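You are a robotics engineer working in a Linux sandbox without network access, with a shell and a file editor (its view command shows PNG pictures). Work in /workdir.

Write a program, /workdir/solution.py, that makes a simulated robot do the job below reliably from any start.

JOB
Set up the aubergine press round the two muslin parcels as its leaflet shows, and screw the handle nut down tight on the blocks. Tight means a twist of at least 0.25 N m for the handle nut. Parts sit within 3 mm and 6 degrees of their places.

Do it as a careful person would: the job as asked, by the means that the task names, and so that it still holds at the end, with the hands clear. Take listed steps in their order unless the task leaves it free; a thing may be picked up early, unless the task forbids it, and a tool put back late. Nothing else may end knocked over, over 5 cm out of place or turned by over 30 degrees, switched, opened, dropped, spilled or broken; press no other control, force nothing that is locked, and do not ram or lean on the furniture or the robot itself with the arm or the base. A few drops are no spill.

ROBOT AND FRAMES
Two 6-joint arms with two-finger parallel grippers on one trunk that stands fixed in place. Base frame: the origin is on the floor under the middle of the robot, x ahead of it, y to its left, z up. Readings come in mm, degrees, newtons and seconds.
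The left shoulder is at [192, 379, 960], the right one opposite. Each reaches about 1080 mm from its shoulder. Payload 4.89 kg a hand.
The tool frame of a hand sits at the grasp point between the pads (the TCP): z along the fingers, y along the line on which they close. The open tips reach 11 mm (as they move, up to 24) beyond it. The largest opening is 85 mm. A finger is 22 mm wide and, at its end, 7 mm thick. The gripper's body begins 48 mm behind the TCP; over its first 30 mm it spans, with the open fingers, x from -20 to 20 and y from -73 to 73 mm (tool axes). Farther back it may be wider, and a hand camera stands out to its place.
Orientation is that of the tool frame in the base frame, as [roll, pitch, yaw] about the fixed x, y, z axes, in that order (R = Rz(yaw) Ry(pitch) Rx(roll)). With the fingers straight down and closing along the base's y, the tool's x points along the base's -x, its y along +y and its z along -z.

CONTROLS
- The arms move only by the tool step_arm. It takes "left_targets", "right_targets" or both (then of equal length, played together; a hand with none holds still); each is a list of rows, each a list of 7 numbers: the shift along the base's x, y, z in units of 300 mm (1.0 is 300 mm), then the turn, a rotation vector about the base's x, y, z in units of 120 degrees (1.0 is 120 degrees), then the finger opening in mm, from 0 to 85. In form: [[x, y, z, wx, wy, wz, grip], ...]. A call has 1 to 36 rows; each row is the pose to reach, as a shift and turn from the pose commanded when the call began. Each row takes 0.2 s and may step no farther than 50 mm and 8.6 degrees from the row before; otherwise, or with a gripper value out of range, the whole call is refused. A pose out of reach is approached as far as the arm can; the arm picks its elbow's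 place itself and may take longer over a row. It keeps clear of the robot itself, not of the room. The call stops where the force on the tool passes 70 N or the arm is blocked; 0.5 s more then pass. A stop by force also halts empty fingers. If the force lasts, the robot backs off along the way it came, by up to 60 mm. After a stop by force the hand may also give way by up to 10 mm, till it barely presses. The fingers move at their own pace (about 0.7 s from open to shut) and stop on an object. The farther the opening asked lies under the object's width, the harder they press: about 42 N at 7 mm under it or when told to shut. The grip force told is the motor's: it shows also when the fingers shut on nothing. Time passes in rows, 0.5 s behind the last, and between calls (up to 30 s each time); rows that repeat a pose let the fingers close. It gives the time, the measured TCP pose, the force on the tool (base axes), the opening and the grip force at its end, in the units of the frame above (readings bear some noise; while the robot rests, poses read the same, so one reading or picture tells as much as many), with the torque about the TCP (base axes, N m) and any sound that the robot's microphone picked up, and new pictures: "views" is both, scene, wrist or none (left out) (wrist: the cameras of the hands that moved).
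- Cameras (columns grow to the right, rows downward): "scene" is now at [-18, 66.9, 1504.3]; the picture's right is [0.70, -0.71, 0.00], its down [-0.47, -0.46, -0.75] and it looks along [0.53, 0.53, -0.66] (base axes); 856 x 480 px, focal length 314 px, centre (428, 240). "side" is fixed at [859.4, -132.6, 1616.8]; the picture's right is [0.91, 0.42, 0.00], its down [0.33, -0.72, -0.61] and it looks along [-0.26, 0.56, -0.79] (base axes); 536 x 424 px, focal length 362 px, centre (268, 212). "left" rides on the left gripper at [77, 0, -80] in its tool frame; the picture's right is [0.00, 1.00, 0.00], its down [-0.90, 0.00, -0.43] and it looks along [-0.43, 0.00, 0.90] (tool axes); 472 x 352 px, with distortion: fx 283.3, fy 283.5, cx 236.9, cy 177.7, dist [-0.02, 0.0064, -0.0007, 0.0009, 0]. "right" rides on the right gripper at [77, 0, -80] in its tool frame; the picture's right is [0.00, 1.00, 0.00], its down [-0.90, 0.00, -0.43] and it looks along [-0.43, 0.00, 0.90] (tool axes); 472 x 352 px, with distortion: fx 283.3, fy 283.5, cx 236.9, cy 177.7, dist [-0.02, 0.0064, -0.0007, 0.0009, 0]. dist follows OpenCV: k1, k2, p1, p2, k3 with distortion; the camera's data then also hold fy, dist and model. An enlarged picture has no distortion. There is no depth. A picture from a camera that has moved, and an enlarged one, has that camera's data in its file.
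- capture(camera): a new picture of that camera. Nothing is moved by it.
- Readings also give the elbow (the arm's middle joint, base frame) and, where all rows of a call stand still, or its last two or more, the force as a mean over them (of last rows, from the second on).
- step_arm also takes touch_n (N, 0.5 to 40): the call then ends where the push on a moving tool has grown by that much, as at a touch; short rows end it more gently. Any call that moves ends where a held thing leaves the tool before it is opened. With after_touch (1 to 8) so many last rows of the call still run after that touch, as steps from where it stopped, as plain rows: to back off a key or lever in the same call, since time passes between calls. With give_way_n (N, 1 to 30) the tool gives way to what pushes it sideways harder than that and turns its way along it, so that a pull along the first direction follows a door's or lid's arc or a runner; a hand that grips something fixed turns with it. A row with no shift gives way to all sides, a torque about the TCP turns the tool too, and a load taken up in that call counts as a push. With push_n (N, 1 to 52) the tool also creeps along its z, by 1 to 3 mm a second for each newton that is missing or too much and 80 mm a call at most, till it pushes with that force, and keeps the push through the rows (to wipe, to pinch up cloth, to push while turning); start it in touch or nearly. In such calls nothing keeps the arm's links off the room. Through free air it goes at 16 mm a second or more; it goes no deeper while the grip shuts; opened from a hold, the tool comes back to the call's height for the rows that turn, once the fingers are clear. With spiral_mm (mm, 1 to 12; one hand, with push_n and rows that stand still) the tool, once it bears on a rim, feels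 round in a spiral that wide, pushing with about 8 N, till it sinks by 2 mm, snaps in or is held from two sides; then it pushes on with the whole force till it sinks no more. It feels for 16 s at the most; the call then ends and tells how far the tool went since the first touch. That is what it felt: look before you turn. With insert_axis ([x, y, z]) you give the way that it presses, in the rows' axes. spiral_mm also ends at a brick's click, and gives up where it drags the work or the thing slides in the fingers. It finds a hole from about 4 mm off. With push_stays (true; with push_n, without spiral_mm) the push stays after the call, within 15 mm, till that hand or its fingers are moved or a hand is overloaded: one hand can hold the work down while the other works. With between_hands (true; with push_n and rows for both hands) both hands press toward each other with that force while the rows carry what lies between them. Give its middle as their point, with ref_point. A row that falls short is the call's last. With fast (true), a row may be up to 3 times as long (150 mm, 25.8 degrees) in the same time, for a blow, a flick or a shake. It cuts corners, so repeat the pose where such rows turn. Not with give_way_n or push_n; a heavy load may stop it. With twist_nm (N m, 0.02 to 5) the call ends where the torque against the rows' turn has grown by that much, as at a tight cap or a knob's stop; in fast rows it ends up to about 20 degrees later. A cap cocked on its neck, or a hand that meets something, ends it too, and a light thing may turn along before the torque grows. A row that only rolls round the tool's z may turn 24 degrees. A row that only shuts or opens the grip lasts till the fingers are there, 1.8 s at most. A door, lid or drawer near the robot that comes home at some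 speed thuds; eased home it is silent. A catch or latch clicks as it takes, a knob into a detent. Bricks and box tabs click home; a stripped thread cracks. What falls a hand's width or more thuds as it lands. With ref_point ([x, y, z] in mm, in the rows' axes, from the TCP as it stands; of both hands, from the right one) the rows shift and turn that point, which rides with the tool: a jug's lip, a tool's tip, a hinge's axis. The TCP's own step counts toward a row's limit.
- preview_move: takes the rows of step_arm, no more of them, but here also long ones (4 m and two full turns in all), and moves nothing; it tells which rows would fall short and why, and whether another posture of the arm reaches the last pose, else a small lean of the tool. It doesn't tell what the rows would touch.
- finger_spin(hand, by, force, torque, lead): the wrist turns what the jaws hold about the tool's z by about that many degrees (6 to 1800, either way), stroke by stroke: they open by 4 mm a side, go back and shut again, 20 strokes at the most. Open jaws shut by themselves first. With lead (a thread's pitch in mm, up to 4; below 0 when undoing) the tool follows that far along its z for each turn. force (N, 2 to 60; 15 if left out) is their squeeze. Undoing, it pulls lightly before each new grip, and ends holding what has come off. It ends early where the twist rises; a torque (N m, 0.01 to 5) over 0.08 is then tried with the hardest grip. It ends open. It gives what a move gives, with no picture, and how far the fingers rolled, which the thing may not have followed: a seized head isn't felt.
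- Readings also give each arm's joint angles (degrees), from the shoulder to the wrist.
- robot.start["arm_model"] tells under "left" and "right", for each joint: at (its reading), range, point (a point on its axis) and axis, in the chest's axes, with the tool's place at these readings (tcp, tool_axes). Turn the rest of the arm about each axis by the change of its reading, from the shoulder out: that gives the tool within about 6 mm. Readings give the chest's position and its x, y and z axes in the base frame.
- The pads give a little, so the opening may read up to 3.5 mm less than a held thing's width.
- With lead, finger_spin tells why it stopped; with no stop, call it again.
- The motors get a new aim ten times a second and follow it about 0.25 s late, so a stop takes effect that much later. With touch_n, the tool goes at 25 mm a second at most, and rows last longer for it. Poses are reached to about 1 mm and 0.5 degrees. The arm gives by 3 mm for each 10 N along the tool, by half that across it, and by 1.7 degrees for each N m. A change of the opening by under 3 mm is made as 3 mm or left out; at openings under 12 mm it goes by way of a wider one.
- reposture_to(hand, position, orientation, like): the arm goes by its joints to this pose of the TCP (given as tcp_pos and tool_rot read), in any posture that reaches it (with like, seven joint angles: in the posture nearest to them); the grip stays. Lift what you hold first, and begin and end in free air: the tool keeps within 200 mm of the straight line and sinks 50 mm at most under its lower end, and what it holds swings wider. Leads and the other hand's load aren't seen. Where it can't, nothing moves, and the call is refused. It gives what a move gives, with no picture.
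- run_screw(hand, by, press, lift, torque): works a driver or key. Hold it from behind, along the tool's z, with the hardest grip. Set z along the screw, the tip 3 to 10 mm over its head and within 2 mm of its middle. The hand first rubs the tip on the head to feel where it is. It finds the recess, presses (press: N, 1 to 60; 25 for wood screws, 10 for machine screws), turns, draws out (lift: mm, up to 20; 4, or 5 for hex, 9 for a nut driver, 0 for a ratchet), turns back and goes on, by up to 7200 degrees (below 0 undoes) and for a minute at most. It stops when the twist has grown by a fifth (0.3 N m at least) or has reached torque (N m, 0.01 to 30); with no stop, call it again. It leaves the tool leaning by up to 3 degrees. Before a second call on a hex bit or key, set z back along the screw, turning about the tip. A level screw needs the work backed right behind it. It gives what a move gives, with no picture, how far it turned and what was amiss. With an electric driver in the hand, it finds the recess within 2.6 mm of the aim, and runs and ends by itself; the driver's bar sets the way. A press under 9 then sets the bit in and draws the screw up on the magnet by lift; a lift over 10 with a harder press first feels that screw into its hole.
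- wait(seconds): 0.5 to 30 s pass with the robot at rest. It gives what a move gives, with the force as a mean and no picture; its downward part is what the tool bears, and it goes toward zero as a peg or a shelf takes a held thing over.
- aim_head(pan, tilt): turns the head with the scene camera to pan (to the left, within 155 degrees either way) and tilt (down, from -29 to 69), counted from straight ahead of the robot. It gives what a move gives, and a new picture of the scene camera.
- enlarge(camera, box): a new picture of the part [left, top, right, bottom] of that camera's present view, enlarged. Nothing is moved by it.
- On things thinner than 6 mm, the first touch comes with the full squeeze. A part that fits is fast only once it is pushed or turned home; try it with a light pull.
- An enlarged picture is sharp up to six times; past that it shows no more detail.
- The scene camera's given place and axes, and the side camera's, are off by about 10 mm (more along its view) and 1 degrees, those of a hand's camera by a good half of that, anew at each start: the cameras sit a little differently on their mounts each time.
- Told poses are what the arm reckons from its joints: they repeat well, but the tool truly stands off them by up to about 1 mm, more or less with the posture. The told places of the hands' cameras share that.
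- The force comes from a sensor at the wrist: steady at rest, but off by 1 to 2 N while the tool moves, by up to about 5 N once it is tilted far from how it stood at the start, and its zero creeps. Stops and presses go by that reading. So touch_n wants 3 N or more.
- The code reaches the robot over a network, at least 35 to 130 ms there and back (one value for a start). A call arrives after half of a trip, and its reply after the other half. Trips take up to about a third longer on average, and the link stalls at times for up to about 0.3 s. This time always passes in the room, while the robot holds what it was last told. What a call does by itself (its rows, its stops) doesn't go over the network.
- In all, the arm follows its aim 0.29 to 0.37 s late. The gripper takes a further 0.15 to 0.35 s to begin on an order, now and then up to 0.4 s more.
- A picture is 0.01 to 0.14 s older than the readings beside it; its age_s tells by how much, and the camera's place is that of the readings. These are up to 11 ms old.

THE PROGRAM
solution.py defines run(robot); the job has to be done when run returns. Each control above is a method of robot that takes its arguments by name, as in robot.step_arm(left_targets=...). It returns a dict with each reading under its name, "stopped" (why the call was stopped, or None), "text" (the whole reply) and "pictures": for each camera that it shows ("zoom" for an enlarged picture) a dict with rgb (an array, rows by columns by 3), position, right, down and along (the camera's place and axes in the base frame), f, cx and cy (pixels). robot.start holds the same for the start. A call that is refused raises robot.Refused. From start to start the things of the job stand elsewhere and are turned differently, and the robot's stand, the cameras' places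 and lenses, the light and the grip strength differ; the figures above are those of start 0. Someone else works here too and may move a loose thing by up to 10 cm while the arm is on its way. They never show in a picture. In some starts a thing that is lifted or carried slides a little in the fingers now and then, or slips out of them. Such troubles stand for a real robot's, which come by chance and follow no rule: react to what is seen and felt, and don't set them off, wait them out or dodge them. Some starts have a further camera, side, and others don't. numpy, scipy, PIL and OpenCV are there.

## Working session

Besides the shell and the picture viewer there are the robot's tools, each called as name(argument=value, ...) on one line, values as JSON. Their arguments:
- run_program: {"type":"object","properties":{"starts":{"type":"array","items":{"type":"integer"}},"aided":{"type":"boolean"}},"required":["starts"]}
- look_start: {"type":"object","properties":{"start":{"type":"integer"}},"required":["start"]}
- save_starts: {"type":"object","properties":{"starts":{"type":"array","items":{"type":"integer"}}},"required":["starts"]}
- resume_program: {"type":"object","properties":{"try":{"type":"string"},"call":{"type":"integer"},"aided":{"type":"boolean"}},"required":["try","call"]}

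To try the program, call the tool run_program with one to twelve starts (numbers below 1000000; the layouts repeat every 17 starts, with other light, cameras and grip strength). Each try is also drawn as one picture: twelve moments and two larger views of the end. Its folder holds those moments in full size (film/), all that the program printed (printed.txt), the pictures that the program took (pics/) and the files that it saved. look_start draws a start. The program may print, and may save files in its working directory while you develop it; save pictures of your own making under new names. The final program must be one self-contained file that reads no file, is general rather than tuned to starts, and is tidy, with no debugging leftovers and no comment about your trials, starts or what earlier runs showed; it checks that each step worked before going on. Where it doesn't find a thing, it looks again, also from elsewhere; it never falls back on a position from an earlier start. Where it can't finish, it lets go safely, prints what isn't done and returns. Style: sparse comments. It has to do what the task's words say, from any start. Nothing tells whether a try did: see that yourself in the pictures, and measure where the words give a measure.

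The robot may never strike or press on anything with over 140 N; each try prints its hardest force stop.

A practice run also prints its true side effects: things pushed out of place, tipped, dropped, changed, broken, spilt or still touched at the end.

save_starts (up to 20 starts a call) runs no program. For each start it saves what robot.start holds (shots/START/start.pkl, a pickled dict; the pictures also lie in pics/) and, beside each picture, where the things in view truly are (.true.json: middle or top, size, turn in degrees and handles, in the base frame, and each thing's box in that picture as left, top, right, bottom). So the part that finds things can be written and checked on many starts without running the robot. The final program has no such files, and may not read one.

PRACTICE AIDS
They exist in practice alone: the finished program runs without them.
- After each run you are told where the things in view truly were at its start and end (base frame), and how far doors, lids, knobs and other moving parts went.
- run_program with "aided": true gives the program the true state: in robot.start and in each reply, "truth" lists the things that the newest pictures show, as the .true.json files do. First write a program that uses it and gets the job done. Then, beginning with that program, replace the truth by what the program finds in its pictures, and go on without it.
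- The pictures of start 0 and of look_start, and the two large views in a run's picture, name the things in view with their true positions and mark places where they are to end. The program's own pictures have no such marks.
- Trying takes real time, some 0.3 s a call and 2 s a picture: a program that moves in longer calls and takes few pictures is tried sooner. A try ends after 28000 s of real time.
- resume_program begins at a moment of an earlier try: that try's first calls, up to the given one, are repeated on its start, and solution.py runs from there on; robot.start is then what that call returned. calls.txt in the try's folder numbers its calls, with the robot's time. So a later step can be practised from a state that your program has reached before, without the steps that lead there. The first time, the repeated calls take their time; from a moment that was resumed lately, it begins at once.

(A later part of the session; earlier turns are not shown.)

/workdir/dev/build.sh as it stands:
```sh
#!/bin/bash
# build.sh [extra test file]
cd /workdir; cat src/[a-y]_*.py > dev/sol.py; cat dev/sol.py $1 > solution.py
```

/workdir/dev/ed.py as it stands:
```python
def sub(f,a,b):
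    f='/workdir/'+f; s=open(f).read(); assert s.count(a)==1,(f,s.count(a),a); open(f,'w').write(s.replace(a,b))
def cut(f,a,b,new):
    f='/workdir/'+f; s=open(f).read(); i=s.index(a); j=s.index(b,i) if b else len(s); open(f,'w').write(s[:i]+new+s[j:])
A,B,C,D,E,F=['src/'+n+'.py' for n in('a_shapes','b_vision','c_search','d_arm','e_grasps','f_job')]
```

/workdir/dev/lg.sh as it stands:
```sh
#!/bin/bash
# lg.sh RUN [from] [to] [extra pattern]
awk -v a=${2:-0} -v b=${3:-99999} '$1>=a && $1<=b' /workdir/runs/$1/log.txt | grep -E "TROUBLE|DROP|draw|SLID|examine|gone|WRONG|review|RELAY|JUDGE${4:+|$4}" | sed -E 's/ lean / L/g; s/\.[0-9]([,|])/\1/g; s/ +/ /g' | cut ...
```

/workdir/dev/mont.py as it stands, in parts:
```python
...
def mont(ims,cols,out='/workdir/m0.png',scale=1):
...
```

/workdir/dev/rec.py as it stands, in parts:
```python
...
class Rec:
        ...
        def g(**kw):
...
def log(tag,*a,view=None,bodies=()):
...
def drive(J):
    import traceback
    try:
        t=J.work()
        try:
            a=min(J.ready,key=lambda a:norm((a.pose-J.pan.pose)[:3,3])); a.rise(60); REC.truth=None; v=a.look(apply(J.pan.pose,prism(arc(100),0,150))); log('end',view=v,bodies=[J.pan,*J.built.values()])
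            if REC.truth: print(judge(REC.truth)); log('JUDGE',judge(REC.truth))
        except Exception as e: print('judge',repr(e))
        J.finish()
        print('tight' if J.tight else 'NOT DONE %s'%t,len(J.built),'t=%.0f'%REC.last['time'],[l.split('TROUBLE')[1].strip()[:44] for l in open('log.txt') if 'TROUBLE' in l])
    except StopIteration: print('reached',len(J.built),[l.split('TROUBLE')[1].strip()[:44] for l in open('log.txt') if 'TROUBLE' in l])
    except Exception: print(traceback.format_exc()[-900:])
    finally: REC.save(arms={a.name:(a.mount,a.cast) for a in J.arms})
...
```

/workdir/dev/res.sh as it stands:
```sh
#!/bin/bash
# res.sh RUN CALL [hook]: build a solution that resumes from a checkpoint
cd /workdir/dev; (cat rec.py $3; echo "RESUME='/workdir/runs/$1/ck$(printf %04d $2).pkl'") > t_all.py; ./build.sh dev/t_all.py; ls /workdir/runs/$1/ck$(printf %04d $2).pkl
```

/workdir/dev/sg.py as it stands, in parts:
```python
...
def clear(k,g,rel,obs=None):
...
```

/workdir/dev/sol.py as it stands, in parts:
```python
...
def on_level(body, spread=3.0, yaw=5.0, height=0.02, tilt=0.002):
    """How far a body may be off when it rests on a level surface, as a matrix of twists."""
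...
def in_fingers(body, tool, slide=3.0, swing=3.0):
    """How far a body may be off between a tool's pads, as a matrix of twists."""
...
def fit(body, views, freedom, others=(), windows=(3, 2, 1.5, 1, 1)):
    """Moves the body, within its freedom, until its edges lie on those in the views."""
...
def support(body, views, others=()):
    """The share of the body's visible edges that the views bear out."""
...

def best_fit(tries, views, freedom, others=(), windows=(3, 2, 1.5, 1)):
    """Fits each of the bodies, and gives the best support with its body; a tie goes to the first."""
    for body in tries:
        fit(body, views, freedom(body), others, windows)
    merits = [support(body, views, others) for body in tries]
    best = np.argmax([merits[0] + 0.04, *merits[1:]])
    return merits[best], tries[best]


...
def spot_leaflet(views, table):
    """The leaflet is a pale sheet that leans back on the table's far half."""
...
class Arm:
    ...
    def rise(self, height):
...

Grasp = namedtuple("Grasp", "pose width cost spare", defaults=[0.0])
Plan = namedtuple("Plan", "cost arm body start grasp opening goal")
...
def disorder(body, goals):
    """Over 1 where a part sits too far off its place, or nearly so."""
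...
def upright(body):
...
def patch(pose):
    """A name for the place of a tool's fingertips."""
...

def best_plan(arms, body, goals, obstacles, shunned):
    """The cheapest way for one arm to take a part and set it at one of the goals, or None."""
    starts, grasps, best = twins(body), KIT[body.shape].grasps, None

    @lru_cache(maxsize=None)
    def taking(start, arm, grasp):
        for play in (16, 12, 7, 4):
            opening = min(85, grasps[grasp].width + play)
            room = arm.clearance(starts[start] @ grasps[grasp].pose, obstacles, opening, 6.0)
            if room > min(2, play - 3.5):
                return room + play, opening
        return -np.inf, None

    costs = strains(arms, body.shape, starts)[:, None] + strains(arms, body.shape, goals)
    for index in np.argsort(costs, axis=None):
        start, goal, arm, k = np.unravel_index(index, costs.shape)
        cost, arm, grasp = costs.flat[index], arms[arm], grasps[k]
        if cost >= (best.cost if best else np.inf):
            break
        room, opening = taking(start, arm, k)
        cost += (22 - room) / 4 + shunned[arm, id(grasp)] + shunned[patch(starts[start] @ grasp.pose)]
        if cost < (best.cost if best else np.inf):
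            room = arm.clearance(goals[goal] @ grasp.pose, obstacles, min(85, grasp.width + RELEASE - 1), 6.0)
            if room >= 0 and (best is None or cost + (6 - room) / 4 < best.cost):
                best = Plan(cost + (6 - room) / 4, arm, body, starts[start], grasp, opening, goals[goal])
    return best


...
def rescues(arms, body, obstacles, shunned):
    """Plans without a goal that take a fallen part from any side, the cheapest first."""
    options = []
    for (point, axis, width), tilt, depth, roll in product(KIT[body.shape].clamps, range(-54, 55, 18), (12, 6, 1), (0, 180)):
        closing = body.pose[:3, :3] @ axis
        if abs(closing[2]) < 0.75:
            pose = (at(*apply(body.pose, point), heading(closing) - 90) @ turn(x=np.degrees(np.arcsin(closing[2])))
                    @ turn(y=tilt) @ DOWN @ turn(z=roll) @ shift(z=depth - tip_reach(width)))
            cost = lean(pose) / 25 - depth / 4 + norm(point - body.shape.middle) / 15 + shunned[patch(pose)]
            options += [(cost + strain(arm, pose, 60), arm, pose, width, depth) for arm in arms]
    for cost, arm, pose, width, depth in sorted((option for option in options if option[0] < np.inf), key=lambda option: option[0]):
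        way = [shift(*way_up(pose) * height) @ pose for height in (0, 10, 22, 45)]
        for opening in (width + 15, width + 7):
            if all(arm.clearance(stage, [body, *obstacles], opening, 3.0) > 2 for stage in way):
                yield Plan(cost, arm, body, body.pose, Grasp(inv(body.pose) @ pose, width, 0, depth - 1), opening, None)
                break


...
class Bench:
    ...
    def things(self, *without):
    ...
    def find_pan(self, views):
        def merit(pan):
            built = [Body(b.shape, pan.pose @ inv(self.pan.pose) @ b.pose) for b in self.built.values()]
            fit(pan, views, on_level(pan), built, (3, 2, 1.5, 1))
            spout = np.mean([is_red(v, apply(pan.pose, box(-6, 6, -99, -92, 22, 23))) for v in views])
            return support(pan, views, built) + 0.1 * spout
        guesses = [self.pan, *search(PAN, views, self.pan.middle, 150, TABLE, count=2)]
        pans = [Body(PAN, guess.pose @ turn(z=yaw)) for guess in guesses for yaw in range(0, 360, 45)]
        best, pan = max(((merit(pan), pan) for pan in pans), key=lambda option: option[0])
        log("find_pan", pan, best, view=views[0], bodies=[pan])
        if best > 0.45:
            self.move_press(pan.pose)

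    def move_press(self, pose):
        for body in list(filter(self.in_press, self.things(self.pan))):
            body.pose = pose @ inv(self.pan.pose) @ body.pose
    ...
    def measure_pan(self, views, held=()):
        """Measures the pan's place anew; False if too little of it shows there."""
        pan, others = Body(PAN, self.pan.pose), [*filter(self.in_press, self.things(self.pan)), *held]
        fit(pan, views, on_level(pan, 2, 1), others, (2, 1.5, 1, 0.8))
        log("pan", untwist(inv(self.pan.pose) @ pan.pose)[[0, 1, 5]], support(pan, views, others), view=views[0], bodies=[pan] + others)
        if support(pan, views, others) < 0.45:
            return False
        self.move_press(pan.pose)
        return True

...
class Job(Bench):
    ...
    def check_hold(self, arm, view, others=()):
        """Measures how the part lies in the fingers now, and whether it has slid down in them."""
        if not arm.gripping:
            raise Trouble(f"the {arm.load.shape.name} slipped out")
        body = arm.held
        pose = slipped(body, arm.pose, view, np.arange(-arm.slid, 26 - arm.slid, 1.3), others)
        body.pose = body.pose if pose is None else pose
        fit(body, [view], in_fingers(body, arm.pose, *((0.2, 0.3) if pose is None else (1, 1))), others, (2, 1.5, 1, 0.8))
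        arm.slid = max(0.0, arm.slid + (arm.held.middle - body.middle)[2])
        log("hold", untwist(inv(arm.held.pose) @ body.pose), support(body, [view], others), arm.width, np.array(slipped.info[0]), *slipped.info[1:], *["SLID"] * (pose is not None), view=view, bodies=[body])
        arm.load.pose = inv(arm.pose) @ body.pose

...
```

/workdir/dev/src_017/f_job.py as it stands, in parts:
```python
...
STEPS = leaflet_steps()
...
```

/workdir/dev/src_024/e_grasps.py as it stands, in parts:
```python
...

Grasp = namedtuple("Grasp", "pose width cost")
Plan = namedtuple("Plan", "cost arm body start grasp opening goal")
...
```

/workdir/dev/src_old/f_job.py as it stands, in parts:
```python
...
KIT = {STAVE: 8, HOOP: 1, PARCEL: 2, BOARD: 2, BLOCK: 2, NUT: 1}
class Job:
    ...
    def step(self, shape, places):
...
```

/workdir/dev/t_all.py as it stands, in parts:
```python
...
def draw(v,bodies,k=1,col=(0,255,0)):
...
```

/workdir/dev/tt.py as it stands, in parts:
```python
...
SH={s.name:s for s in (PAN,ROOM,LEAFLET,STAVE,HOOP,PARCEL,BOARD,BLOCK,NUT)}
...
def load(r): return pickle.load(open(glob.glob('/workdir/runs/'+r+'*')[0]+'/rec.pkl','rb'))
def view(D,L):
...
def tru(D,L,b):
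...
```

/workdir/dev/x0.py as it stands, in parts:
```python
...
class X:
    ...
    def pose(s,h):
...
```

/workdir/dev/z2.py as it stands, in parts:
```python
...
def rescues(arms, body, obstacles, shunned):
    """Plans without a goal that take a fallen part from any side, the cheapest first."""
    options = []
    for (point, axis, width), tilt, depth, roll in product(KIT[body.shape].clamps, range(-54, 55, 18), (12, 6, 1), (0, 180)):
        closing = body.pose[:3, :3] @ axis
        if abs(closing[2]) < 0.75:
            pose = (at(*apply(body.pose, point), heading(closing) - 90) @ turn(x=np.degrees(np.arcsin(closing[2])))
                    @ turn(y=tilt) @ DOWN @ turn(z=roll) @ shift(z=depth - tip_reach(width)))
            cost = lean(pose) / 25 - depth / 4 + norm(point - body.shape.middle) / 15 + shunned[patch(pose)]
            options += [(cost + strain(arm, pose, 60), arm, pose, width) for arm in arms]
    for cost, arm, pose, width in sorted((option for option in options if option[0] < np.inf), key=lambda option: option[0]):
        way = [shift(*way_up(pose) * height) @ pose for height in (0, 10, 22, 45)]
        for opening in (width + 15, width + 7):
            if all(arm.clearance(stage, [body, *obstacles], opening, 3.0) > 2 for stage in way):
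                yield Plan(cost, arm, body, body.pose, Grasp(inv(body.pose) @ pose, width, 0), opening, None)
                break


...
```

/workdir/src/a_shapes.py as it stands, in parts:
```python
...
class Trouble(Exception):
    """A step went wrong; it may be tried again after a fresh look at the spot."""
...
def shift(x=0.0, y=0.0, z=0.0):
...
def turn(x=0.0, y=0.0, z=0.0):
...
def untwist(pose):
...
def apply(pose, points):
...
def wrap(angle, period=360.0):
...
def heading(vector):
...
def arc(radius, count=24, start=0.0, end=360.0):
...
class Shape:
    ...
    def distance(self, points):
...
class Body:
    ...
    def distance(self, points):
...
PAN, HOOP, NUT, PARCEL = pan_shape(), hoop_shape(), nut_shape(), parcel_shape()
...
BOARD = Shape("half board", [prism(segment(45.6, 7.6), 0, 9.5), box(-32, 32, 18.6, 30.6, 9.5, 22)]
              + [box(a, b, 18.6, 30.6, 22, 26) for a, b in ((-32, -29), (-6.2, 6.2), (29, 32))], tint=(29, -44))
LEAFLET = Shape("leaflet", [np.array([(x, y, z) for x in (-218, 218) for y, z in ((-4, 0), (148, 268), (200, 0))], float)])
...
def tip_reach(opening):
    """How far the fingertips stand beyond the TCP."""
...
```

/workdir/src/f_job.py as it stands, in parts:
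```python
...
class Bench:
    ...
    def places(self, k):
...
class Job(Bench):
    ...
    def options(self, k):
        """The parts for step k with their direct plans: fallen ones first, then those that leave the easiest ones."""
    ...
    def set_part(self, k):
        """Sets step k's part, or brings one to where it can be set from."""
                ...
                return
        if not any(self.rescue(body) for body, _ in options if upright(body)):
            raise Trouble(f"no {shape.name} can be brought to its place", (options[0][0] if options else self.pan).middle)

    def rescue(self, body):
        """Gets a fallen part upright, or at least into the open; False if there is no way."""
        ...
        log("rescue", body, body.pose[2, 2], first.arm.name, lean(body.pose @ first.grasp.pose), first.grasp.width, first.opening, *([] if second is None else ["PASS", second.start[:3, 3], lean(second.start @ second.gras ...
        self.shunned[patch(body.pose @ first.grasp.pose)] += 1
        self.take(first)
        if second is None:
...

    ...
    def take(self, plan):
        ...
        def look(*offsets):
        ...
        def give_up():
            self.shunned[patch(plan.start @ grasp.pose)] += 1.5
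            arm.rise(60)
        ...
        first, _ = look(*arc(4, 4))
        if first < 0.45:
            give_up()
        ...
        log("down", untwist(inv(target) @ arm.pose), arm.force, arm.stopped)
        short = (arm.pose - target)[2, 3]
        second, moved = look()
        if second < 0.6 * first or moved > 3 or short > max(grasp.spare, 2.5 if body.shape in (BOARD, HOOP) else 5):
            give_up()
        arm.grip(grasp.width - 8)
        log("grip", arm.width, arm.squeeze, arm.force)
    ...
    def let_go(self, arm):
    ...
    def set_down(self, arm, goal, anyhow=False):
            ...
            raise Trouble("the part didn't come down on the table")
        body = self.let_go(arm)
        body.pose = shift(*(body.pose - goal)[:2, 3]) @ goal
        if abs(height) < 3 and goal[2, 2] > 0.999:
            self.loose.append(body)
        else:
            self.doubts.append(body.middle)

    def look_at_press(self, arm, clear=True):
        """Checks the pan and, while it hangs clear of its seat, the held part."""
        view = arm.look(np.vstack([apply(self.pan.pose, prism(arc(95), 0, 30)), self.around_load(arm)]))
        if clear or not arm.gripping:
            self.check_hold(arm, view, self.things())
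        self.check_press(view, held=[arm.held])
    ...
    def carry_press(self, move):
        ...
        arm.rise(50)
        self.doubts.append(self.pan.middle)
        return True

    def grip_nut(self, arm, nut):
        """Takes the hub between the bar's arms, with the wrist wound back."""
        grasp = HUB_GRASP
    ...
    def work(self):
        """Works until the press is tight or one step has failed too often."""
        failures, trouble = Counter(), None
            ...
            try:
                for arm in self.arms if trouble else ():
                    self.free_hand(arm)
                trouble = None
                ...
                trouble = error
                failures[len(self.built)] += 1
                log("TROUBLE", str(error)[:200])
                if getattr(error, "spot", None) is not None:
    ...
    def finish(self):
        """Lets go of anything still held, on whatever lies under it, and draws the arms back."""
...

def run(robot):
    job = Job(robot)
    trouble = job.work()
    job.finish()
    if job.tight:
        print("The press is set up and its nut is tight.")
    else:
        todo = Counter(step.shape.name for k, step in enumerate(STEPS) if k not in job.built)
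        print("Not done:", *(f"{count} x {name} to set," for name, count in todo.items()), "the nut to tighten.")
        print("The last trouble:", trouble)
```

View /workdir/m0.png

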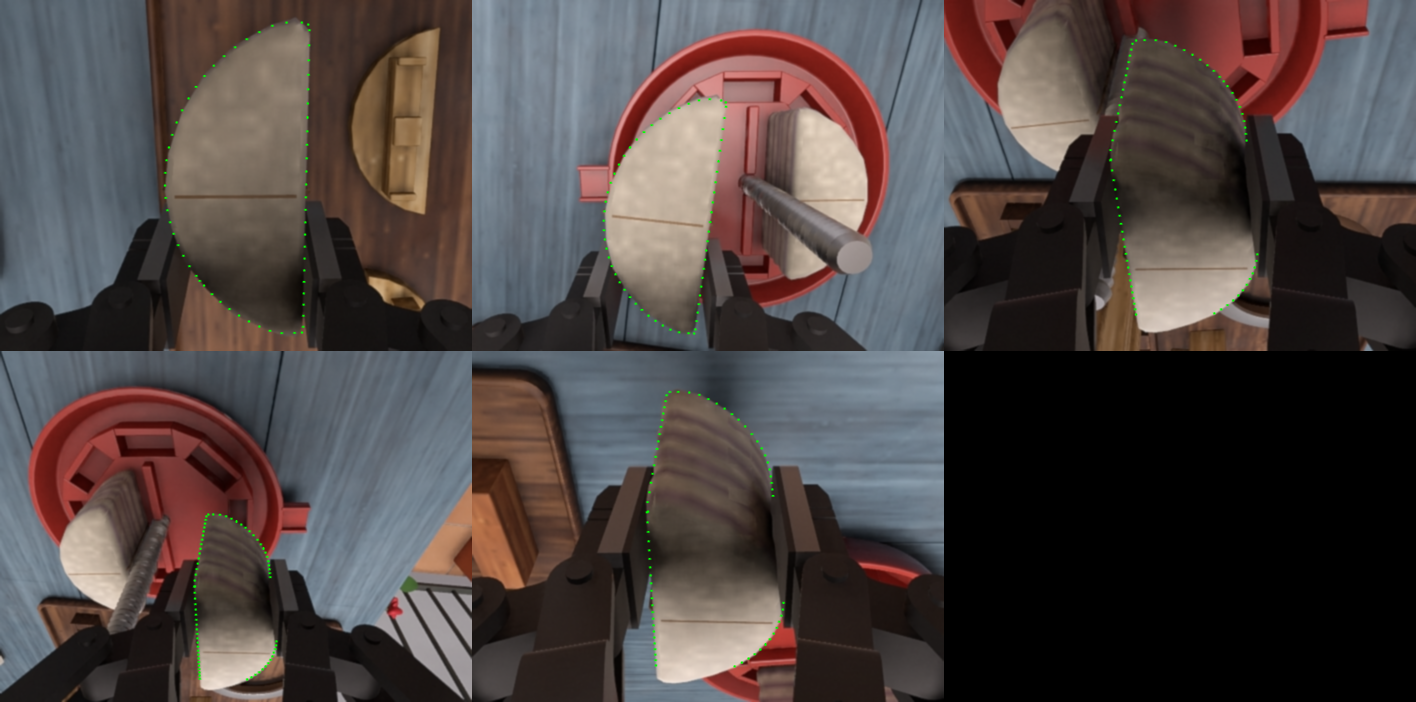

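```bash
cd /workdir/dev; cat > h1.py <<'E'
from tt import *
import collections
rows=[]
for d in sorted(glob.glob('../runs/0[23]*')):
    try: D=load(d[8:])
    except Exception: continue
    if 'arms' not in D: continue
    for L in D['logs']:
        if L['tag']=='hold' and L['bodies'][0][0]=='parcel' and not ('034_start39' in d and L['n']>200):
            v=view(D,L); P=L['bodies'][0][1]; tool=v.tool
            tries=[Body(PARCEL,P@turn(z=y)) for y in (0,-3,3,-6,6,-9,9)]
            for i,b in enumerate(tries): fit(b,[v],in_fingers(b,tool,*((1,.5) if i else (.2,.3))),(),(2,1.5,1,.8))
            m=np.array([support(b,[v]) for b in tries]); k=np.argmax(m+.08*(np.arange(7)==0))
            t=tru(D,L,tries[0]) if D['pics'][L['pic']]['truth'] else None
            e=[wrap(heading(b.pose[:,0])-t['yaw'],180) for b in (tries[0],tries[k])] if t else None
            rows.append((k,m[0],m[k]))
            if k or (t and abs(e[0])>2.5): print(d[8:],L['n'],k,m,untwist(inv(P)@tries[k].pose),e and np.array(e))
print(len(rows),sum(r[0]>0 for r in rows),np.percentile([r[2] for r in rows],[0,5,20,50]))
E
python3 h1.py
```

```text
034_start39 67 3 [0.67 0.66 0.64 0.87 0.64 0.72 0.63] [ 0.34  0.12 -0.4  -0.    0.04 -6.01] None
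034_start39 100 1 [0.57 0.87 0.53 0.69 0.57 0.53 0.58] [-0.17 -0.12 -0.04  0.03 -0.01 -3.11] None
034_start39 106 1 [0.6  0.93 0.59 0.65 0.6  0.54 0.59] [-0.18 -0.07  0.09  0.03 -0.04 -3.15] None
034_start43 51 3 [0.66 0.63 0.54 0.82 0.58 0.56 0.55] [-0.16  0.01 -0.08 -0.01 -0.03 -5.95] None
110 4 [0.71 0.81 0.86 0.9 ]
```

```bash
cd /workdir/dev; sed -i 's/m+.08\*/m+.04*/' h1.py; python3 h1.py; head -12 ../runs/034_start39/log.txt | cut -c1-160; cat > h3.py <<'E'
from tt import *
D=load('034_start39'); ims=[]
for L in D['logs']:
    if L['tag']=='pan' and L['n'] in (67,100):
        v=view(D,L); B=[Body(SH[n],P) for n,P in L['bodies']]
        print(L['n'],support(B[0],[v],B[1:]),norm(v.pose[:3,3]-B[0].middle))
        b=Body(PAN,B[0].pose); fit(b,[v],np.diag([3,3,3,1,1,1]),B[1:]); print(untwist(inv(B[0].pose)@b.pose),support(b,[v],B[1:]))
        ims.append(draw(v,B,k=2))
mont(ims,2,scale=.8)
E
python3 h3.py
```

```text
028_start5 51 2 [0.76 0.62 0.8  0.59 0.69 0.57 0.63] [-0.16 -0.07  0.18  0.01  0.06  3.01] [-0.53  2.41]
034_start39 67 3 [0.67 0.66 0.64 0.87 0.64 0.72 0.63] [ 0.34  0.12 -0.4  -0.    0.04 -6.01] None
034_start39 100 1 [0.57 0.87 0.53 0.69 0.57 0.53 0.58] [-0.17 -0.12 -0.04  0.03 -0.01 -3.11] None
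034_start39 106 1 [0.6  0.93 0.59 0.65 0.6  0.54 0.59] [-0.18 -0.07  0.09  0.03 -0.04 -3.15] None
034_start43 51 3 [0.66 0.63 0.54 0.82 0.58 0.56 0.55] [-0.16  0.01 -0.08 -0.01 -0.03 -5.95] None
110 5 [0.71 0.81 0.86 0.9 ]
   0    0s === ck 0
  13   33s cal left [-1.23  2.84 -1.08  0.32  0.39 -0.35] pan(816.8,28.2,812.5|-82.5 lean 0.0)
  28   70s cal right [  4.34   4.13 -11.5    0.15   0.02   0.36] pan(819.6,27.0,812.5|-82.5 lean 0.0)
  28   70s === ck 0
  35   86s found stave(843.1,201.8,795.0|89.7 lean 0.0) 2.30
  35   86s found stave(843.9,261.8,795.0|89.2 lean 0.0) 2.24
  35   86s found stave(872.7,268.4,795.0|77.6 lean 0.0) 2.10
  35   86s found stave(881.3,204.7,795.0|74.8 lean 0.0) 2.01
  35   86s found stave(786.7,364.9,795.0|7.6 lean 0.0) 1.95
  35   86s found stave(873.5,322.9,795.0|138.5 lean 0.0) 1.95
  35   86s found stave(913.3,201.1,795.0|90.2 lean 0.0) 1.88
  35   86s found stave(806.2,404.7,795.0|168.3 lean 0.0) 1.72
67 0.8454207 160.16459284418124
[ 0.1   0.45 -0.27 -0.26  0.24  0.02] 0.82808113
100 0.4333488 177.19412607691356
[-0.46  1.64 -3.19  0.18  0.08  0.35] 0.53401965
```

View /workdir/m0.png

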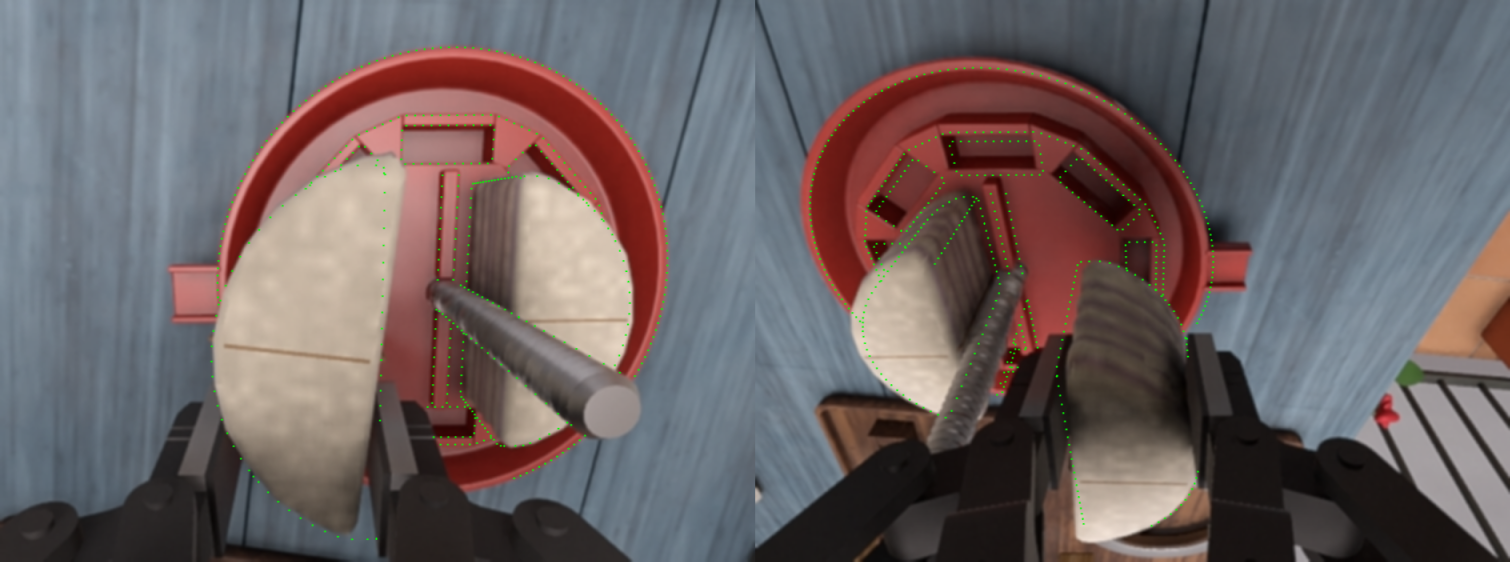

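```bash
cd /workdir/dev; python3 - <<'E'
from ed import *
sub(B,'''def best_fit(tries, views, freedom, others=(), windows=(3, 2, 1.5, 1)):
    """Fits each of the bodies, and gives the best support with its body; a tie goes to the first."""''','''def best_fit(tries, views, freedom, others=(), windows=(3, 2, 1.5, 1), favour=0.04):
    """Fits each of the bodies, and gives the best support with its body; the first one is favoured."""''')
sub(B,"merits[0] + 0.04","merits[0] + favour")
sub(F,'''        fit(body, [view], in_fingers(body, arm.pose, *((0.2, 0.3) if pose is None else (1, 1))), others, (2, 1.5, 1, 0.8))
''','''        rolled = [Body(PARCEL, body.pose @ turn(z=yaw)) for yaw in (-9, -6, -3, 3, 6, 9) if body.shape is PARCEL]
        firm = body if pose is None else None
        _, body = best_fit([body, *rolled], [view], lambda b: in_fingers(b, arm.pose, *((0.2, 0.3) if b is firm else (1, 1))),
                           others, (2, 1.5, 1, 0.8), 0.08)
''')
E
./build.sh dev/rec.py
cat > h4.py <<'E'
from tt import *
import time
rows=[]
for d in sorted(glob.glob('../runs/034*')):
    D=load(d[8:]); n=0
    for L in D['logs']:
        if L['tag']=='pan' and not D['pics'][L['pic']-1]['n']==0:
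            v=view(D,L); B=[Body(SH[n],P) for n,P in L['bodies']]
            s=support(B[0],[v],B[1:]); rows.append(s)
            if s<0.62 and n<14:
                n+=1; t0=time.time()
                tries=[Body(PAN,shift(*o)@B[0].pose) for o in [(0,0),*arc(3.5,6)]]
                m,b=best_fit(tries,[v],lambda b:on_level(b,2,1),B[1:],(2,1.5,1,.8),0.0)
                if b is not tries[0] and norm((b.pose-B[0].pose)[:3,3])>.8: print(d[8:],L['n'],len(B),'%.2f %.2f'%(s,m),untwist(inv(B[0].pose)@b.pose)[[0,1,5]],'%.1fs'%(time.time()-t0))
print(len(rows),np.percentile(rows,[0,5,20,50]))
E
python3 h4.py
```

```text
034_start38 226 14 0.58 0.68 [-0.29 -4.49 -0.17] 0.2s
034_start39 100 3 0.43 0.89 [2.64 2.5  0.03] 0.2s
657 [0.43 0.75 0.8  0.85]
```

```bash
cd /workdir/dev; awk '$1>=205 && $1<=250' ../runs/034_start38/log.txt | cut -c1-170; grep " cal " ../runs/03[34]*/log.txt | sed -E 's/.*runs.//; s/log.txt://; s/ lean 0.0//' | cut -c1-130
```

```text
 205  427s down [-0.18  0.47  0.44  0.02  0.1   0.09] [0.5 0.2 0.5] None
 206  427s look half board(841.7,-191.1,758.0|-91.1 lean 0.0) [ 0.49 -0.17  0.  ] 0.89
 207  429s grip 12.80 35.10 [0.2 0.3 2.1]
 209  430s hold [0.3  0.01 0.03 0.01 0.   0.01] 0.85 12.80 [-0.  -1.5] 0.79 0.80
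 211  434s hold [ 0.06 -0.02  0.03 -0.   -0.01  0.02] 0.84 12.80 [-0.  0.] 0.80 0.80
 211  434s pan [-1.41 -0.67 -0.37] 0.85
 212  440s set [-0.23  0.12 -0.52 -0.02 -0.11 -0.09] [ 0.4 -0.6  5.4] [0.04 0.16 0.05] None
 213  440s pan [-0.45 -0.03  0.01] 0.89
 213  440s seat [ 0.61 -0.25  0.  ] 0.05 height 0.82 0.71
 216  443s pan [0.08 0.23 0.11] 0.81
 216  443s placed 11 [ 0.24 -0.    0.19] 0.31 0.85
 216  443s === ck 12
 216  443s plan 12 half board(838.7,-307.9,758.0|-90.9 lean 0.0) right 7.00 12.40 28.40 3.50 direct
 218  447s look half board(838.6,-306.8,758.0|-91.2 lean 0.0) [-0.09  1.02  0.  ] 0.88
 219  450s down [-0.03  0.23  0.61 -0.09  0.   -0.08] [ 0.  -0.4  2.7] None
 220  450s look half board(838.9,-307.1,758.0|-91.1 lean 0.0) [ 0.33 -0.29  0.  ] 0.87
 221  453s grip 12.80 36.60 [ 0.6 -1.1  4.1]
 223  454s hold [-0.07  0.08  0.02  0.05 -0.01 -0.05] 0.88 12.80 [-0.  0.] 0.83 0.86
 226  463s hold [-0.07  0.06  0.01  0.05 -0.   -0.03] 0.88 12.80 [-0.  0.] 0.83 0.85
 226  463s pan [-0.08  0.16  0.03] 0.58
 227  468s set [-0.14  0.14 -0.59 -0.15  0.3  -0.33] [ 1.3 -0.1  1.5] [0.   0.18 0.03] stopped in row 18 (right
 228  468s pan [ 0.12  0.4  -0.14] 0.73
 228  468s seat [-0.63 -0.38  0.  ] 0.58 height 0.56 0.87
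 231  472s pan [ 0.24  0.08 -0.14] 0.71
 231  472s   other 11 [-1.1  -0.05  0.3 ] 0.44 0.86
 231  472s placed 12 [-0.88 -0.4   0.19] 0.75 0.81
 231  472s === ck 13
 231  472s plan 13 block(741.0,-155.1,757.0|88.9 lean 0.0) left 10.00 72 85 2.45 direct
 235  485s look block(741.0,-155.8,757.0|88.4 lean 0.0) [ 0.06 -0.78 -0.  ] 0.90
 236  488s down [-0.39  0.88 -0.07  0.29 -0.   -0.06] [-2.  -0.5  0.5] None
 237  488s look block(741.2,-156.4,757.0|88.2 lean 0.0) [ 0.18 -0.58  0.  ] 0.87
 238  490s grip 72.00 43.20 [-1.7 -0.4  0.5]
 240  492s hold [-0.02 -0.44  0.02  0.03  0.02  0.11] 0.84 72.00 [-0.  0.] 0.72 0.73
 242  496s hold [-0.02 -0.01  0.01  0.    0.02  0.  ] 0.67 72.00 [-0.  0.] 0.74 0.83
 242  496s pan [ 0.72 -0.16  0.06] 0.76
 243  500s set [-0.73 -0.34 -0.17 -0.16 -0.14  0.01] [-1.6  0.   5.2] [0.03 0.02 0.01] None
 244  500s pan [ 0.14 -0.05 -0.1 ] 0.83
 244  500s seat [-0.28 -0.84  0.  ] 0.16 height 0.21 0.84
 247  504s pan [-0.03 -0.2   0.04] 0.73
 247  504s placed 13 [-0.4  -0.89 -0.01] 0.97 0.93
 247  504s === ck 14
 247  504s plan 14 block(749.1,-198.4,757.0|103.9 lean 0.0) left 20.00 72 85 3.15 direct
 249  508s look block(748.6,-199.4,757.0|103.8 lean 0.0) [-0.53 -1.03 -0.  ] 0.97
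 250  512s down [-0.12  0.17 -0.43  0.11 -0.1  -0.25] [-1.8 -1.  -0.2] None
034_start34/  20   57s cal left [ 2.73 -1.52  0.84  0.2  -0.25  0.11] pan(754.6,449.3,812.5|-39.3)
034_start35/  13   33s cal left [-6.39 -0.29 -8.71 -0.38 -0.54  0.5 ] pan(762.3,-117.0,812.5|-88.4)
034_start35/  27   69s cal right [ 0.48  4.4  -2.54 -0.02 -0.12  0.08] pan(761.7,-116.2,812.5|-88.3)
034_start36/  13   33s cal left [-8.37  4.43 -6.21  0.12 -0.46 -1.02] pan(773.9,-50.4,812.5|-95.6)
034_start36/  28   68s cal right [ -2.19  -2.57 -13.62  -0.49  -0.64  -0.14] pan(774.5,-50.0,812.5|-95.6)
034_start37/  13   33s cal left [  3.31   0.4  -10.16   0.82  -0.14   0.03] pan(798.3,-111.5,812.5|-90.7)
034_start37/  27   70s cal right [-2.34  4.88 -7.44 -0.09 -0.31 -0.11] pan(798.8,-111.3,812.5|-90.9)
034_start38/  13   33s cal left [-0.2   2.56  4.57  0.12  0.01  0.06] pan(828.1,45.9,812.5|-82.7)
034_start38/  28   70s cal right [-2.5  -1.54 -5.48  0.1   0.36  0.52] pan(828.2,47.4,812.5|-82.6)
034_start39/  13   33s cal left [-1.23  2.84 -1.08  0.32  0.39 -0.35] pan(816.8,28.2,812.5|-82.5)
034_start39/  28   70s cal right [  4.34   4.13 -11.5    0.15   0.02   0.36] pan(819.6,27.0,812.5|-82.5)
034_start40/  13   33s cal left [-4.09  7.05  2.29  0.69  0.28  0.41] pan(820.7,-16.7,812.5|-90.1)
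034_start40/  27   68s cal right [ 2.63 -3.47 -3.59  0.14 -0.09  0.13] pan(820.0,-15.5,812.5|-90.1)
034_start41/  13   32s cal left [  7.13   3.79 -10.34  -0.19   0.43   0.21] pan(829.8,-69.9,812.5|-102.3)
034_start41/  27   67s cal right [ 3.15 -2.22  4.49 -0.44 -0.37  0.17] pan(829.7,-70.8,812.5|-102.3)
034_start42/  13   34s cal left [-1.08  1.65 -8.81  0.04 -0.21  0.21] pan(780.2,-113.7,812.5|91.8)
034_start42/  27   70s cal right [ 2.12  0.81 -6.75 -0.29 -0.38  0.78] pan(779.1,-113.6,812.5|91.8)
034_start43/  13   33s cal left [ 1.09 -4.45 -1.84  0.35  0.37 -0.26] pan(758.5,-66.7,812.5|101.4)
034_start43/  27   69s cal right [-1.93  3.61 -6.6   0.35 -0.14 -0.17] pan(758.7,-66.6,812.5|101.4)
034_start44/  13   33s cal left [ 0.84 -3.16 -7.29  0.    0.29  0.47] pan(831.5,-107.5,812.5|87.5)
034_start44/  27   68s cal right [-0.95  4.53  2.07 -0.01  0.36 -0.78] pan(831.3,-105.4,812.5|87.7)
034_start45/  13   34s cal left [-5.11  2.87 -0.84  0.1   0.07  0.54] pan(764.0,-7.2,812.5|91.5)
034_start45/  28   70s cal right [  1.18   1.72 -15.45   0.01   0.26   0.19] pan(763.3,-6.9,812.5|91.5)
```

```bash
cd /workdir/dev; python3 - <<'E'
from ed import *
cut(F,"        pan, others = Body(PAN, self.pan.pose), [*filter","        self.move_press(pan.pose)\n        return True\n\n    def check_press",'''        others = [*filter(self.in_press, self.things(self.pan)), *held]
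        tries = [Body(PAN, shift(*offset) @ self.pan.pose) for offset in [(0, 0), *arc(3.5, 6)]]
        sure, pan = best_fit(tries, views, lambda body: on_level(body, 2, 1), others, (2, 1.5, 1, 0.8), 0.25)
        log("pan", untwist(inv(self.pan.pose) @ pan.pose)[[0, 1, 5]], sure, view=views[0], bodies=[pan] + others)
        if sure < 0.45:
            return False
''')
E
./build.sh dev/rec.py; ./lg.sh 034_start35 100 420 "plan|rescue|look|down|grip|===" | head -120
```

```text
 102 232s TROUBLE the left arm didn't arrive (stopped in row 6 (left hand): the held thing left the tool; the commanded pose is now the measured one)
 105 236s === ck 2
 118 263s review 2 13
 118 263s gone stave(873,173,795|4.1 L0.0)
 118 263s gone stave(833,176,795|89.0 L0.0)
 126 290s examine stave(872,174,795|5.5 L0.0) 0.81 stave(872,173,794|5.2 L0.3) 0.80 0.69
 132 306s examine stave(832,178,795|88.7 L0.0) 0.70 stave(833,176,794|89.2 L0.4) 0.77 0.60
 140 336s examine stave(933,-17,761|-72.0 L90.0) 0.34 stave(940,-11,762|86.4 L65.6) 0.59 0.46
 140 336s === ck 2
 140 336s rescue stave(940,-11,762|86.4 L65.6) -0.41 left 36.01 32 47 PASS [650.22 82.86 821.27] 39.23 32 [661.59 -36.5 740. ]
 143 356s look stave(941,-10,762|88.6 L65.6) [0.79 0.97 0. ] 0.44
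 144 357s TROUBLE the stave isn't where it was
 149 364s === ck 2
 157 387s gone stave(986,182,790|91.5 L0.0)
 157 387s gone stave(872,173,794|5.2 L0.0)
 164 404s examine stave(871,174,795|4.5 L0.0) 0.76 stave(872,173,794|5.3 L0.3) 0.80 0.69
 170 420s examine stave(983,183,790|88.6 L0.0) 0.85 stave(985,183,789|92.6 L0.3) 0.86 0.71
 182 461s examine stave(867,3,795|176.4 L0.0) 0.29 stave(876,21,826|-2.6 L34.5) 0.45 0.13
 190 491s examine stave(928,-4,761|108.8 L90.0) 0.23 stave(940,-10,760|-93.3 L65.3) 0.58 0.42
 190 491s === ck 2
 190 491s rescue stave(940,-10,760|-93.3 L65.3) -0.42 right 18.04 32 47 PASS [666.01 17.39 826.76] 48.33 12 [661.59 -36.5 740. ]
 192 508s look stave(941,-13,760|-96.2 L65.3) [ 1. -2.18 0. ] 0.55
 193 513s down [-1.89 0.58 -4.51 -0.39 -0.01 -0.07] [0.4 0.2 1.8] stopped in row 18 (right
 194 513s look stave(942,-13,760|-97.4 L65.3) [ 1.6 -0.54 0. ] 0.37
 195 515s grip 24.20 1.10 [0.2 1.5 5.2]
 197 518s TROUBLE the stave isn't where it was
 202 525s === ck 2
 209 543s gone stave(736,31,795|144.3 L0.0)
 209 543s gone stave(872,173,794|5.2 L0.0)
 209 543s gone stave(985,183,789|92.5 L0.0)
 217 569s examine stave(987,184,790|77.7 L0.0) 0.83 stave(988,182,789|80.7 L0.2) 0.85 0.73
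 223 586s examine stave(734,29,795|143.4 L0.0) 0.84 stave(737,28,794|141.3 L0.2) 0.85 0.75
 229 601s examine stave(854,108,761|71.8 L90.0) 0.83 stave(856,107,758|81.7 L89.2) 0.83 0.75
 235 618s examine stave(929,209,751|66.8 L90.0) 0.48 stave(928,202,762|72.7 L78.5) 0.95 0.79
 235 618s === ck 2
 235 618s plan 2 stave(856,107,760|-13.0 L90.0) right 38.00 12 28 7.16 direct
 238 637s look stave(855,107,760|166.7 L90.0) [-1.62 0.5 0. ] 0.91
 239 640s down [ 14.35 -0.32 -11.2 -0.16 -0.3 0.12] [ 0.9 1. -1.3] stopped in row 13 (right
 240 640s look stave(855,107,760|165.5 L90.0) [0.06 0.24 0. ] 0.92
 241 642s TROUBLE the stave isn't where it was
 246 649s === ck 2
 253 663s gone stave(797,259,795|129.1 L0.0)
 253 663s gone stave(730,258,795|60.5 L0.0)
 253 663s gone stave(864,225,795|73.5 L0.0)
 253 663s gone hoop(719,148,754|-0.0 L0.0)
 253 663s gone stave(833,176,794|89.2 L0.4)
 259 677s examine stave(856,107,761|9.0 L90.0) 0.82 stave(856,107,760|20.9 L89.6) 0.85 0.76
 265 694s examine stave(804,254,795|126.6 L0.0) 0.89 stave(804,253,794|126.7 L0.2) 0.87 0.74
 271 711s examine stave(736,255,795|59.8 L0.0) 0.82 stave(737,254,794|57.9 L0.2) 0.83 0.71
 277 728s examine stave(837,170,795|86.5 L0.0) 0.78 stave(837,170,794|87.7 L0.3) 0.78 0.65
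 283 744s examine hoop(722,145,754|0.0 L0.0) 0.92 hoop(723,145,753|-0.0 L0.2) 0.92 0.70
 289 761s examine stave(932,205,751|69.6 L90.0) 0.43 stave(930,205,779|92.7 L78.2) 0.58 0.46
 289 761s === ck 2
 289 761s plan 2 stave(856,106,760|-1.5 L90.0) right 38.00 12 16 7.95 direct
 292 780s look stave(855,107,760|177.9 L90.0) [-1.38 0.58 0. ] 0.93
 293 783s down [ 16.22 0.07 -12.93 0.11 0.1 0.15] [ 1.2 1.4 -1.8] stopped in row 11 (right
 294 783s look stave(855,107,760|179.4 L90.0) [-0.02 0.11 0. ] 0.97
 295 785s TROUBLE the stave isn't where it was
 300 791s === ck 2
 313 820s examine stave(856,107,761|-3.2 L90.0) 0.86 stave(856,107,759|21.4 L89.5) 0.87 0.78
 313 820s === ck 2
 313 820s plan 2 stave(856,107,760|-11.2 L90.0) right 45.00 12 28 8.46 direct
 316 838s look stave(855,107,760|166.4 L90.0) [-1.33 0.25 0. ] 1.00
 317 841s down [ 6.25 -0.07 -6.51 -0.1 -0.1 0.1 ] [ 1.3 1.8 -1.7] stopped in row 13 (right
 318 841s look stave(854,107,760|164.7 L90.0) [-0.4 -0.11 0. ] 0.93
 319 843s TROUBLE the stave isn't where it was
 324 850s === ck 2
 337 878s examine stave(856,106,761|11.7 L90.0) 0.84 stave(856,107,759|20.2 L89.6) 0.86 0.77
 337 878s === ck 2
 337 878s plan 2 stave(928,202,762|72.7 L78.5) left 50.00 32 48 11.31 RELAY [661.59 -36.5 ]
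 339 892s look stave(929,202,762|72.7 L78.5) [ 0.16 -0.19 0. ] 0.98
 340 895s down [ 0.03 -0.7 0.18 0.22 0.27 0.19] [ 0.1 -1.5 0.6] None
 341 895s look stave(928,202,762|72.6 L78.5) [-0.05 -0.02 0. ] 1.00
 342 897s grip 32.00 28.20 [ 0.3 -1.7 0.8]
 347 911s set_down [ 0.08 0.36 0.18 0.03 -0.08 -0.25] [ 0.4 -1.6 2.9] stopped in row 21 (left 
 349 915s === ck 2
 349 915s plan 2 stave(856,107,760|-9.6 L90.0) right 38.00 12 28 9.58 direct
 352 926s look stave(855,107,760|171.3 L90.0) [-1.32 0.69 0. ] 0.93
 353 930s down [ 14.2 -0.66 -10.29 -0.2 -0.1 -0.16] [ 1.3 1.2 -1.3] stopped in row 12 (right
 354 930s look stave(855,107,760|172.2 L90.0) [ 0.12 -0.01 0. ] 0.93
 355 931s TROUBLE the stave isn't where it was
 360 938s === ck 2
 367 953s gone stave(930,205,779|92.7 L78.2)
 373 967s examine stave(856,107,761|30.6 L90.0) 0.87 stave(857,107,759|22.2 L89.6) 0.87 0.78
 381 997s examine stave(933,-13,761|-45.1 L90.0) 0.32 stave(941,-14,757|-91.2 L73.6) 0.55 0.41
 388 1027s examine stave(850,112,791|-1.8 L88.9) 0.59 stave(850,112,792|1.6 L89.9) 0.56 0.36
 388 1027s === ck 2
 388 1027s plan 2 stave(850,111,791|-1.7 L88.9) left 45.00 12 28 10.31 direct
 391 1044s look stave(847,111,791|-2.0 L88.9) [-2.83 0.01 0. ] 0.86
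 392 1048s down [-0.54 0.1 0.3 -0.02 0.33 0.03] [-0.1 -0.1 2.8] None
 393 1048s look stave(846,109,791|-2.7 L88.9) [-1.31 -2.02 0. ] 0.67
 394 1050s grip 3.90 0.00 [0.1 0.1 2.7]
 396 1053s TROUBLE the stave isn't where it was
 401 1060s === ck 2
 415 1100s examine stave(933,-13,761|-132.5 L90.0) 0.30 stave(919,-13,743|-92.1 L89.0) 0.53 0.36
```

```bash
cd /workdir/dev; python3 - <<'E'
from ed import *
sub(E,'''Grasp = namedtuple("Grasp", "pose width cost spare", defaults=[0.0])''','''Grasp = namedtuple("Grasp", "pose width cost")''')
sub(E,"Grasp(inv(body.pose) @ pose, width, 0, depth - 1)","Grasp(inv(body.pose) @ pose, width, 0)")
sub(E,'''def best_plan(arms,''','''def penalty(shunned, pose):
    """The cost of a grasp at a place where others have failed."""
    failures = shunned[patch(pose)]
    return 1.5 * failures if failures < 3 else np.inf


def bite(body, pose, width):
    """How much of a part lies between a tool's pads."""
    points = [(x, 0, tip_reach(width) - z) for x in range(-10, 11, 2) for z in range(30)]
    return (body.distance(apply(pose, points)) < 0).sum()


def best_plan(arms,''')
sub(E,"+ shunned[arm, id(grasp)] + shunned[patch(starts[start] @ grasp.pose)]","+ shunned[arm, id(grasp)] + penalty(shunned, starts[start] @ grasp.pose)")
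sub(E,"norm(point - body.shape.middle) / 15 + shunned[patch(pose)]","norm(point - body.shape.middle) / 15 + penalty(shunned, pose)")
sub(F,"self.shunned[patch(plan.start @ grasp.pose)] += 1.5","self.shunned[patch(plan.start @ grasp.pose)] += 1")
sub(F,"        self.shunned[patch(body.pose @ first.grasp.pose)] += 1\n","        self.shunned[patch(body.pose @ first.grasp.pose)] += 0.5\n")
sub(F,"if first < 0.45:","if first < 0.6:")
sub(F,'''        short = (arm.pose - target)[2, 3]
        second, moved = look()
        if second < 0.6 * first or moved > 3 or short > max(grasp.spare, 2.5 if body.shape in (BOARD, HOOP) else 5):
            give_up()
''','''        if upright(body):
            deep = (arm.pose - target)[2, 3] < (2.5 if body.shape in (BOARD, HOOP) else 5)
        else:
            if arm.stopped:
                arm.rise(1)
            deep = bite(body, arm.pose, grasp.width) > 0.45 * bite(body, target, grasp.width)
            log("bite", bite(body, arm.pose, grasp.width), bite(body, target, grasp.width))
        second, moved = look()
        if second < 0.6 * first or moved > 3 or not deep:
            give_up()
''')
sub(F,'''        if not any(self.rescue(body) for body, _ in options if upright(body)):
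            raise Trouble(f"no {shape.name} can be brought to its place", (options[0][0] if options else self.pan).middle)
''','''        self.doubts.append(self.pan.middle)
        if not any(self.rescue(body) for body, _ in options if upright(body)):
            self.shunned.clear()
            raise Trouble(f"no {shape.name} can be brought to its place", options[0][0].middle if options else None)
''')
cut(F,'''        """Works until the press is tight''','''            try:
                for arm in self.arms if trouble''','''        """Works until the press is tight or nothing gets it further; gives the last trouble."""
        rounds, trouble = Counter(), None
        while not self.tight and rounds[len(self.built)] < 40 and sum(rounds.values()) < 200:
            rounds[len(self.built)] += 1
''')
sub(F,"                failures[len(self.built)] += 1\n","")
cut(F,"def run(robot):",None,'''def run(robot):
    job = Job(robot)
    trouble = job.work()
    job.finish()
    faults = job.faults()
    if faults:
        print("Not done:", "; ".join(faults) + ".", *([f"The last trouble: {trouble}."] if trouble else []))
    else:
        print("The press is set up and its nut is tight.")
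''')
sub(F,'''            self.let_go(arm)


def run''','''            self.let_go(arm)

    def faults(self):
        """What isn't done."""
        todo = Counter(step.shape.name for k, step in enumerate(STEPS) if k not in self.built)
        faults = [f"{count} x {name} not set" for name, count in todo.items()]
        faults += [f"a {body.shape.name} seems to sit off its place" for k, body in self.built.items()
                   if body.shape is not NUT and disorder(body, self.places(k)) > 1.15]
        return faults + ["the nut isn't tight"] * (not self.tight)


def run''')
E
sed -i "s/print('tight' if J.tight else 'NOT DONE %s'%t,/print('tight' if J.tight else 'NOT DONE %s'%t,J.faults(),/" rec.py
./build.sh dev/rec.py; sed -n '/    def work/,/def finish/p' ../src/f_job.py
cat > b1.py <<'E'
from ck import *
for sh in KIT:
    b=Body(sh,np.eye(4)); v=[bite(b,g.pose,g.width) for g in KIT[sh].grasps]
    w=[]
    for p,a,width in KIT[sh].clamps:
        a=np.array(a,float); 
        u=np.cross(a,[1,0,0] if abs(a[0])<.9 else [0,1,0]); u/=norm(u); P=np.eye(4); P[:3,:3]=np.c_[u,a,np.cross(u,a)]; P[:3,3]=p
        w.append(min(bite(b,P@turn(y=t)@shift(z=1-tip_reach(width)),width) for t in range(0,360,45)))
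    print(sh.name,min(v),max(v),sorted(set(w)))
E
python3 b1.py
```

```text
    def work(self):
        """Works until the press is tight or nothing gets it further; gives the last trouble."""
        rounds, trouble = Counter(), None
        while not self.tight and rounds[len(self.built)] < 40 and sum(rounds.values()) < 200:
            rounds[len(self.built)] += 1
            try:
                for arm in self.arms if trouble else ():
                    self.free_hand(arm)
                trouble = None
                checkpoint(self)
                self.advance()
            except (Trouble, self.robot.Refused) as error:
                trouble = error
                log("TROUBLE", str(error)[:200])
                if getattr(error, "spot", None) is not None:
                    self.doubts.append(error.spot)
        return trouble

    def finish(self):
parcel 172 330 [np.int64(142), np.int64(191), np.int64(198)]
stave 65 281 [np.int64(77), np.int64(165), np.int64(168), np.int64(187)]
hoop 44 58 [np.int64(12), np.int64(20), np.int64(24), np.int64(26), np.int64(41), np.int64(42)]
half board 16 108 [np.int64(10), np.int64(45), np.int64(66), np.int64(75), np.int64(79)]
block 77 137 [np.int64(121), np.int64(138), np.int64(143)]
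handle nut 223 264 [np.int64(33), np.int64(49), np.int64(51), np.int64(54), np.int64(66), np.int64(198)]
pan 139 139 [np.int64(0), np.int64(20), np.int64(21), np.int64(33), np.int64(35), np.int64(39), np.int64(44), np.int64(46), np.int64(82), np.int64(88), np.int64(230)]
```

```bash
cd /workdir/dev; cat > hook_leaf.py <<'E'

_restore=restore
def restore(robot,path):
    J=_restore(robot,path); P=spot_leaflet(J.views,J.frame)
    if P is not None: J.fixtures[1:]=[Body(LEAFLET,P)]
    return J
STOP=5
E
./res.sh 034_start35 105 hook_leaf.py
```

```text
/workdir/runs/034_start35/ck0105.pkl
```

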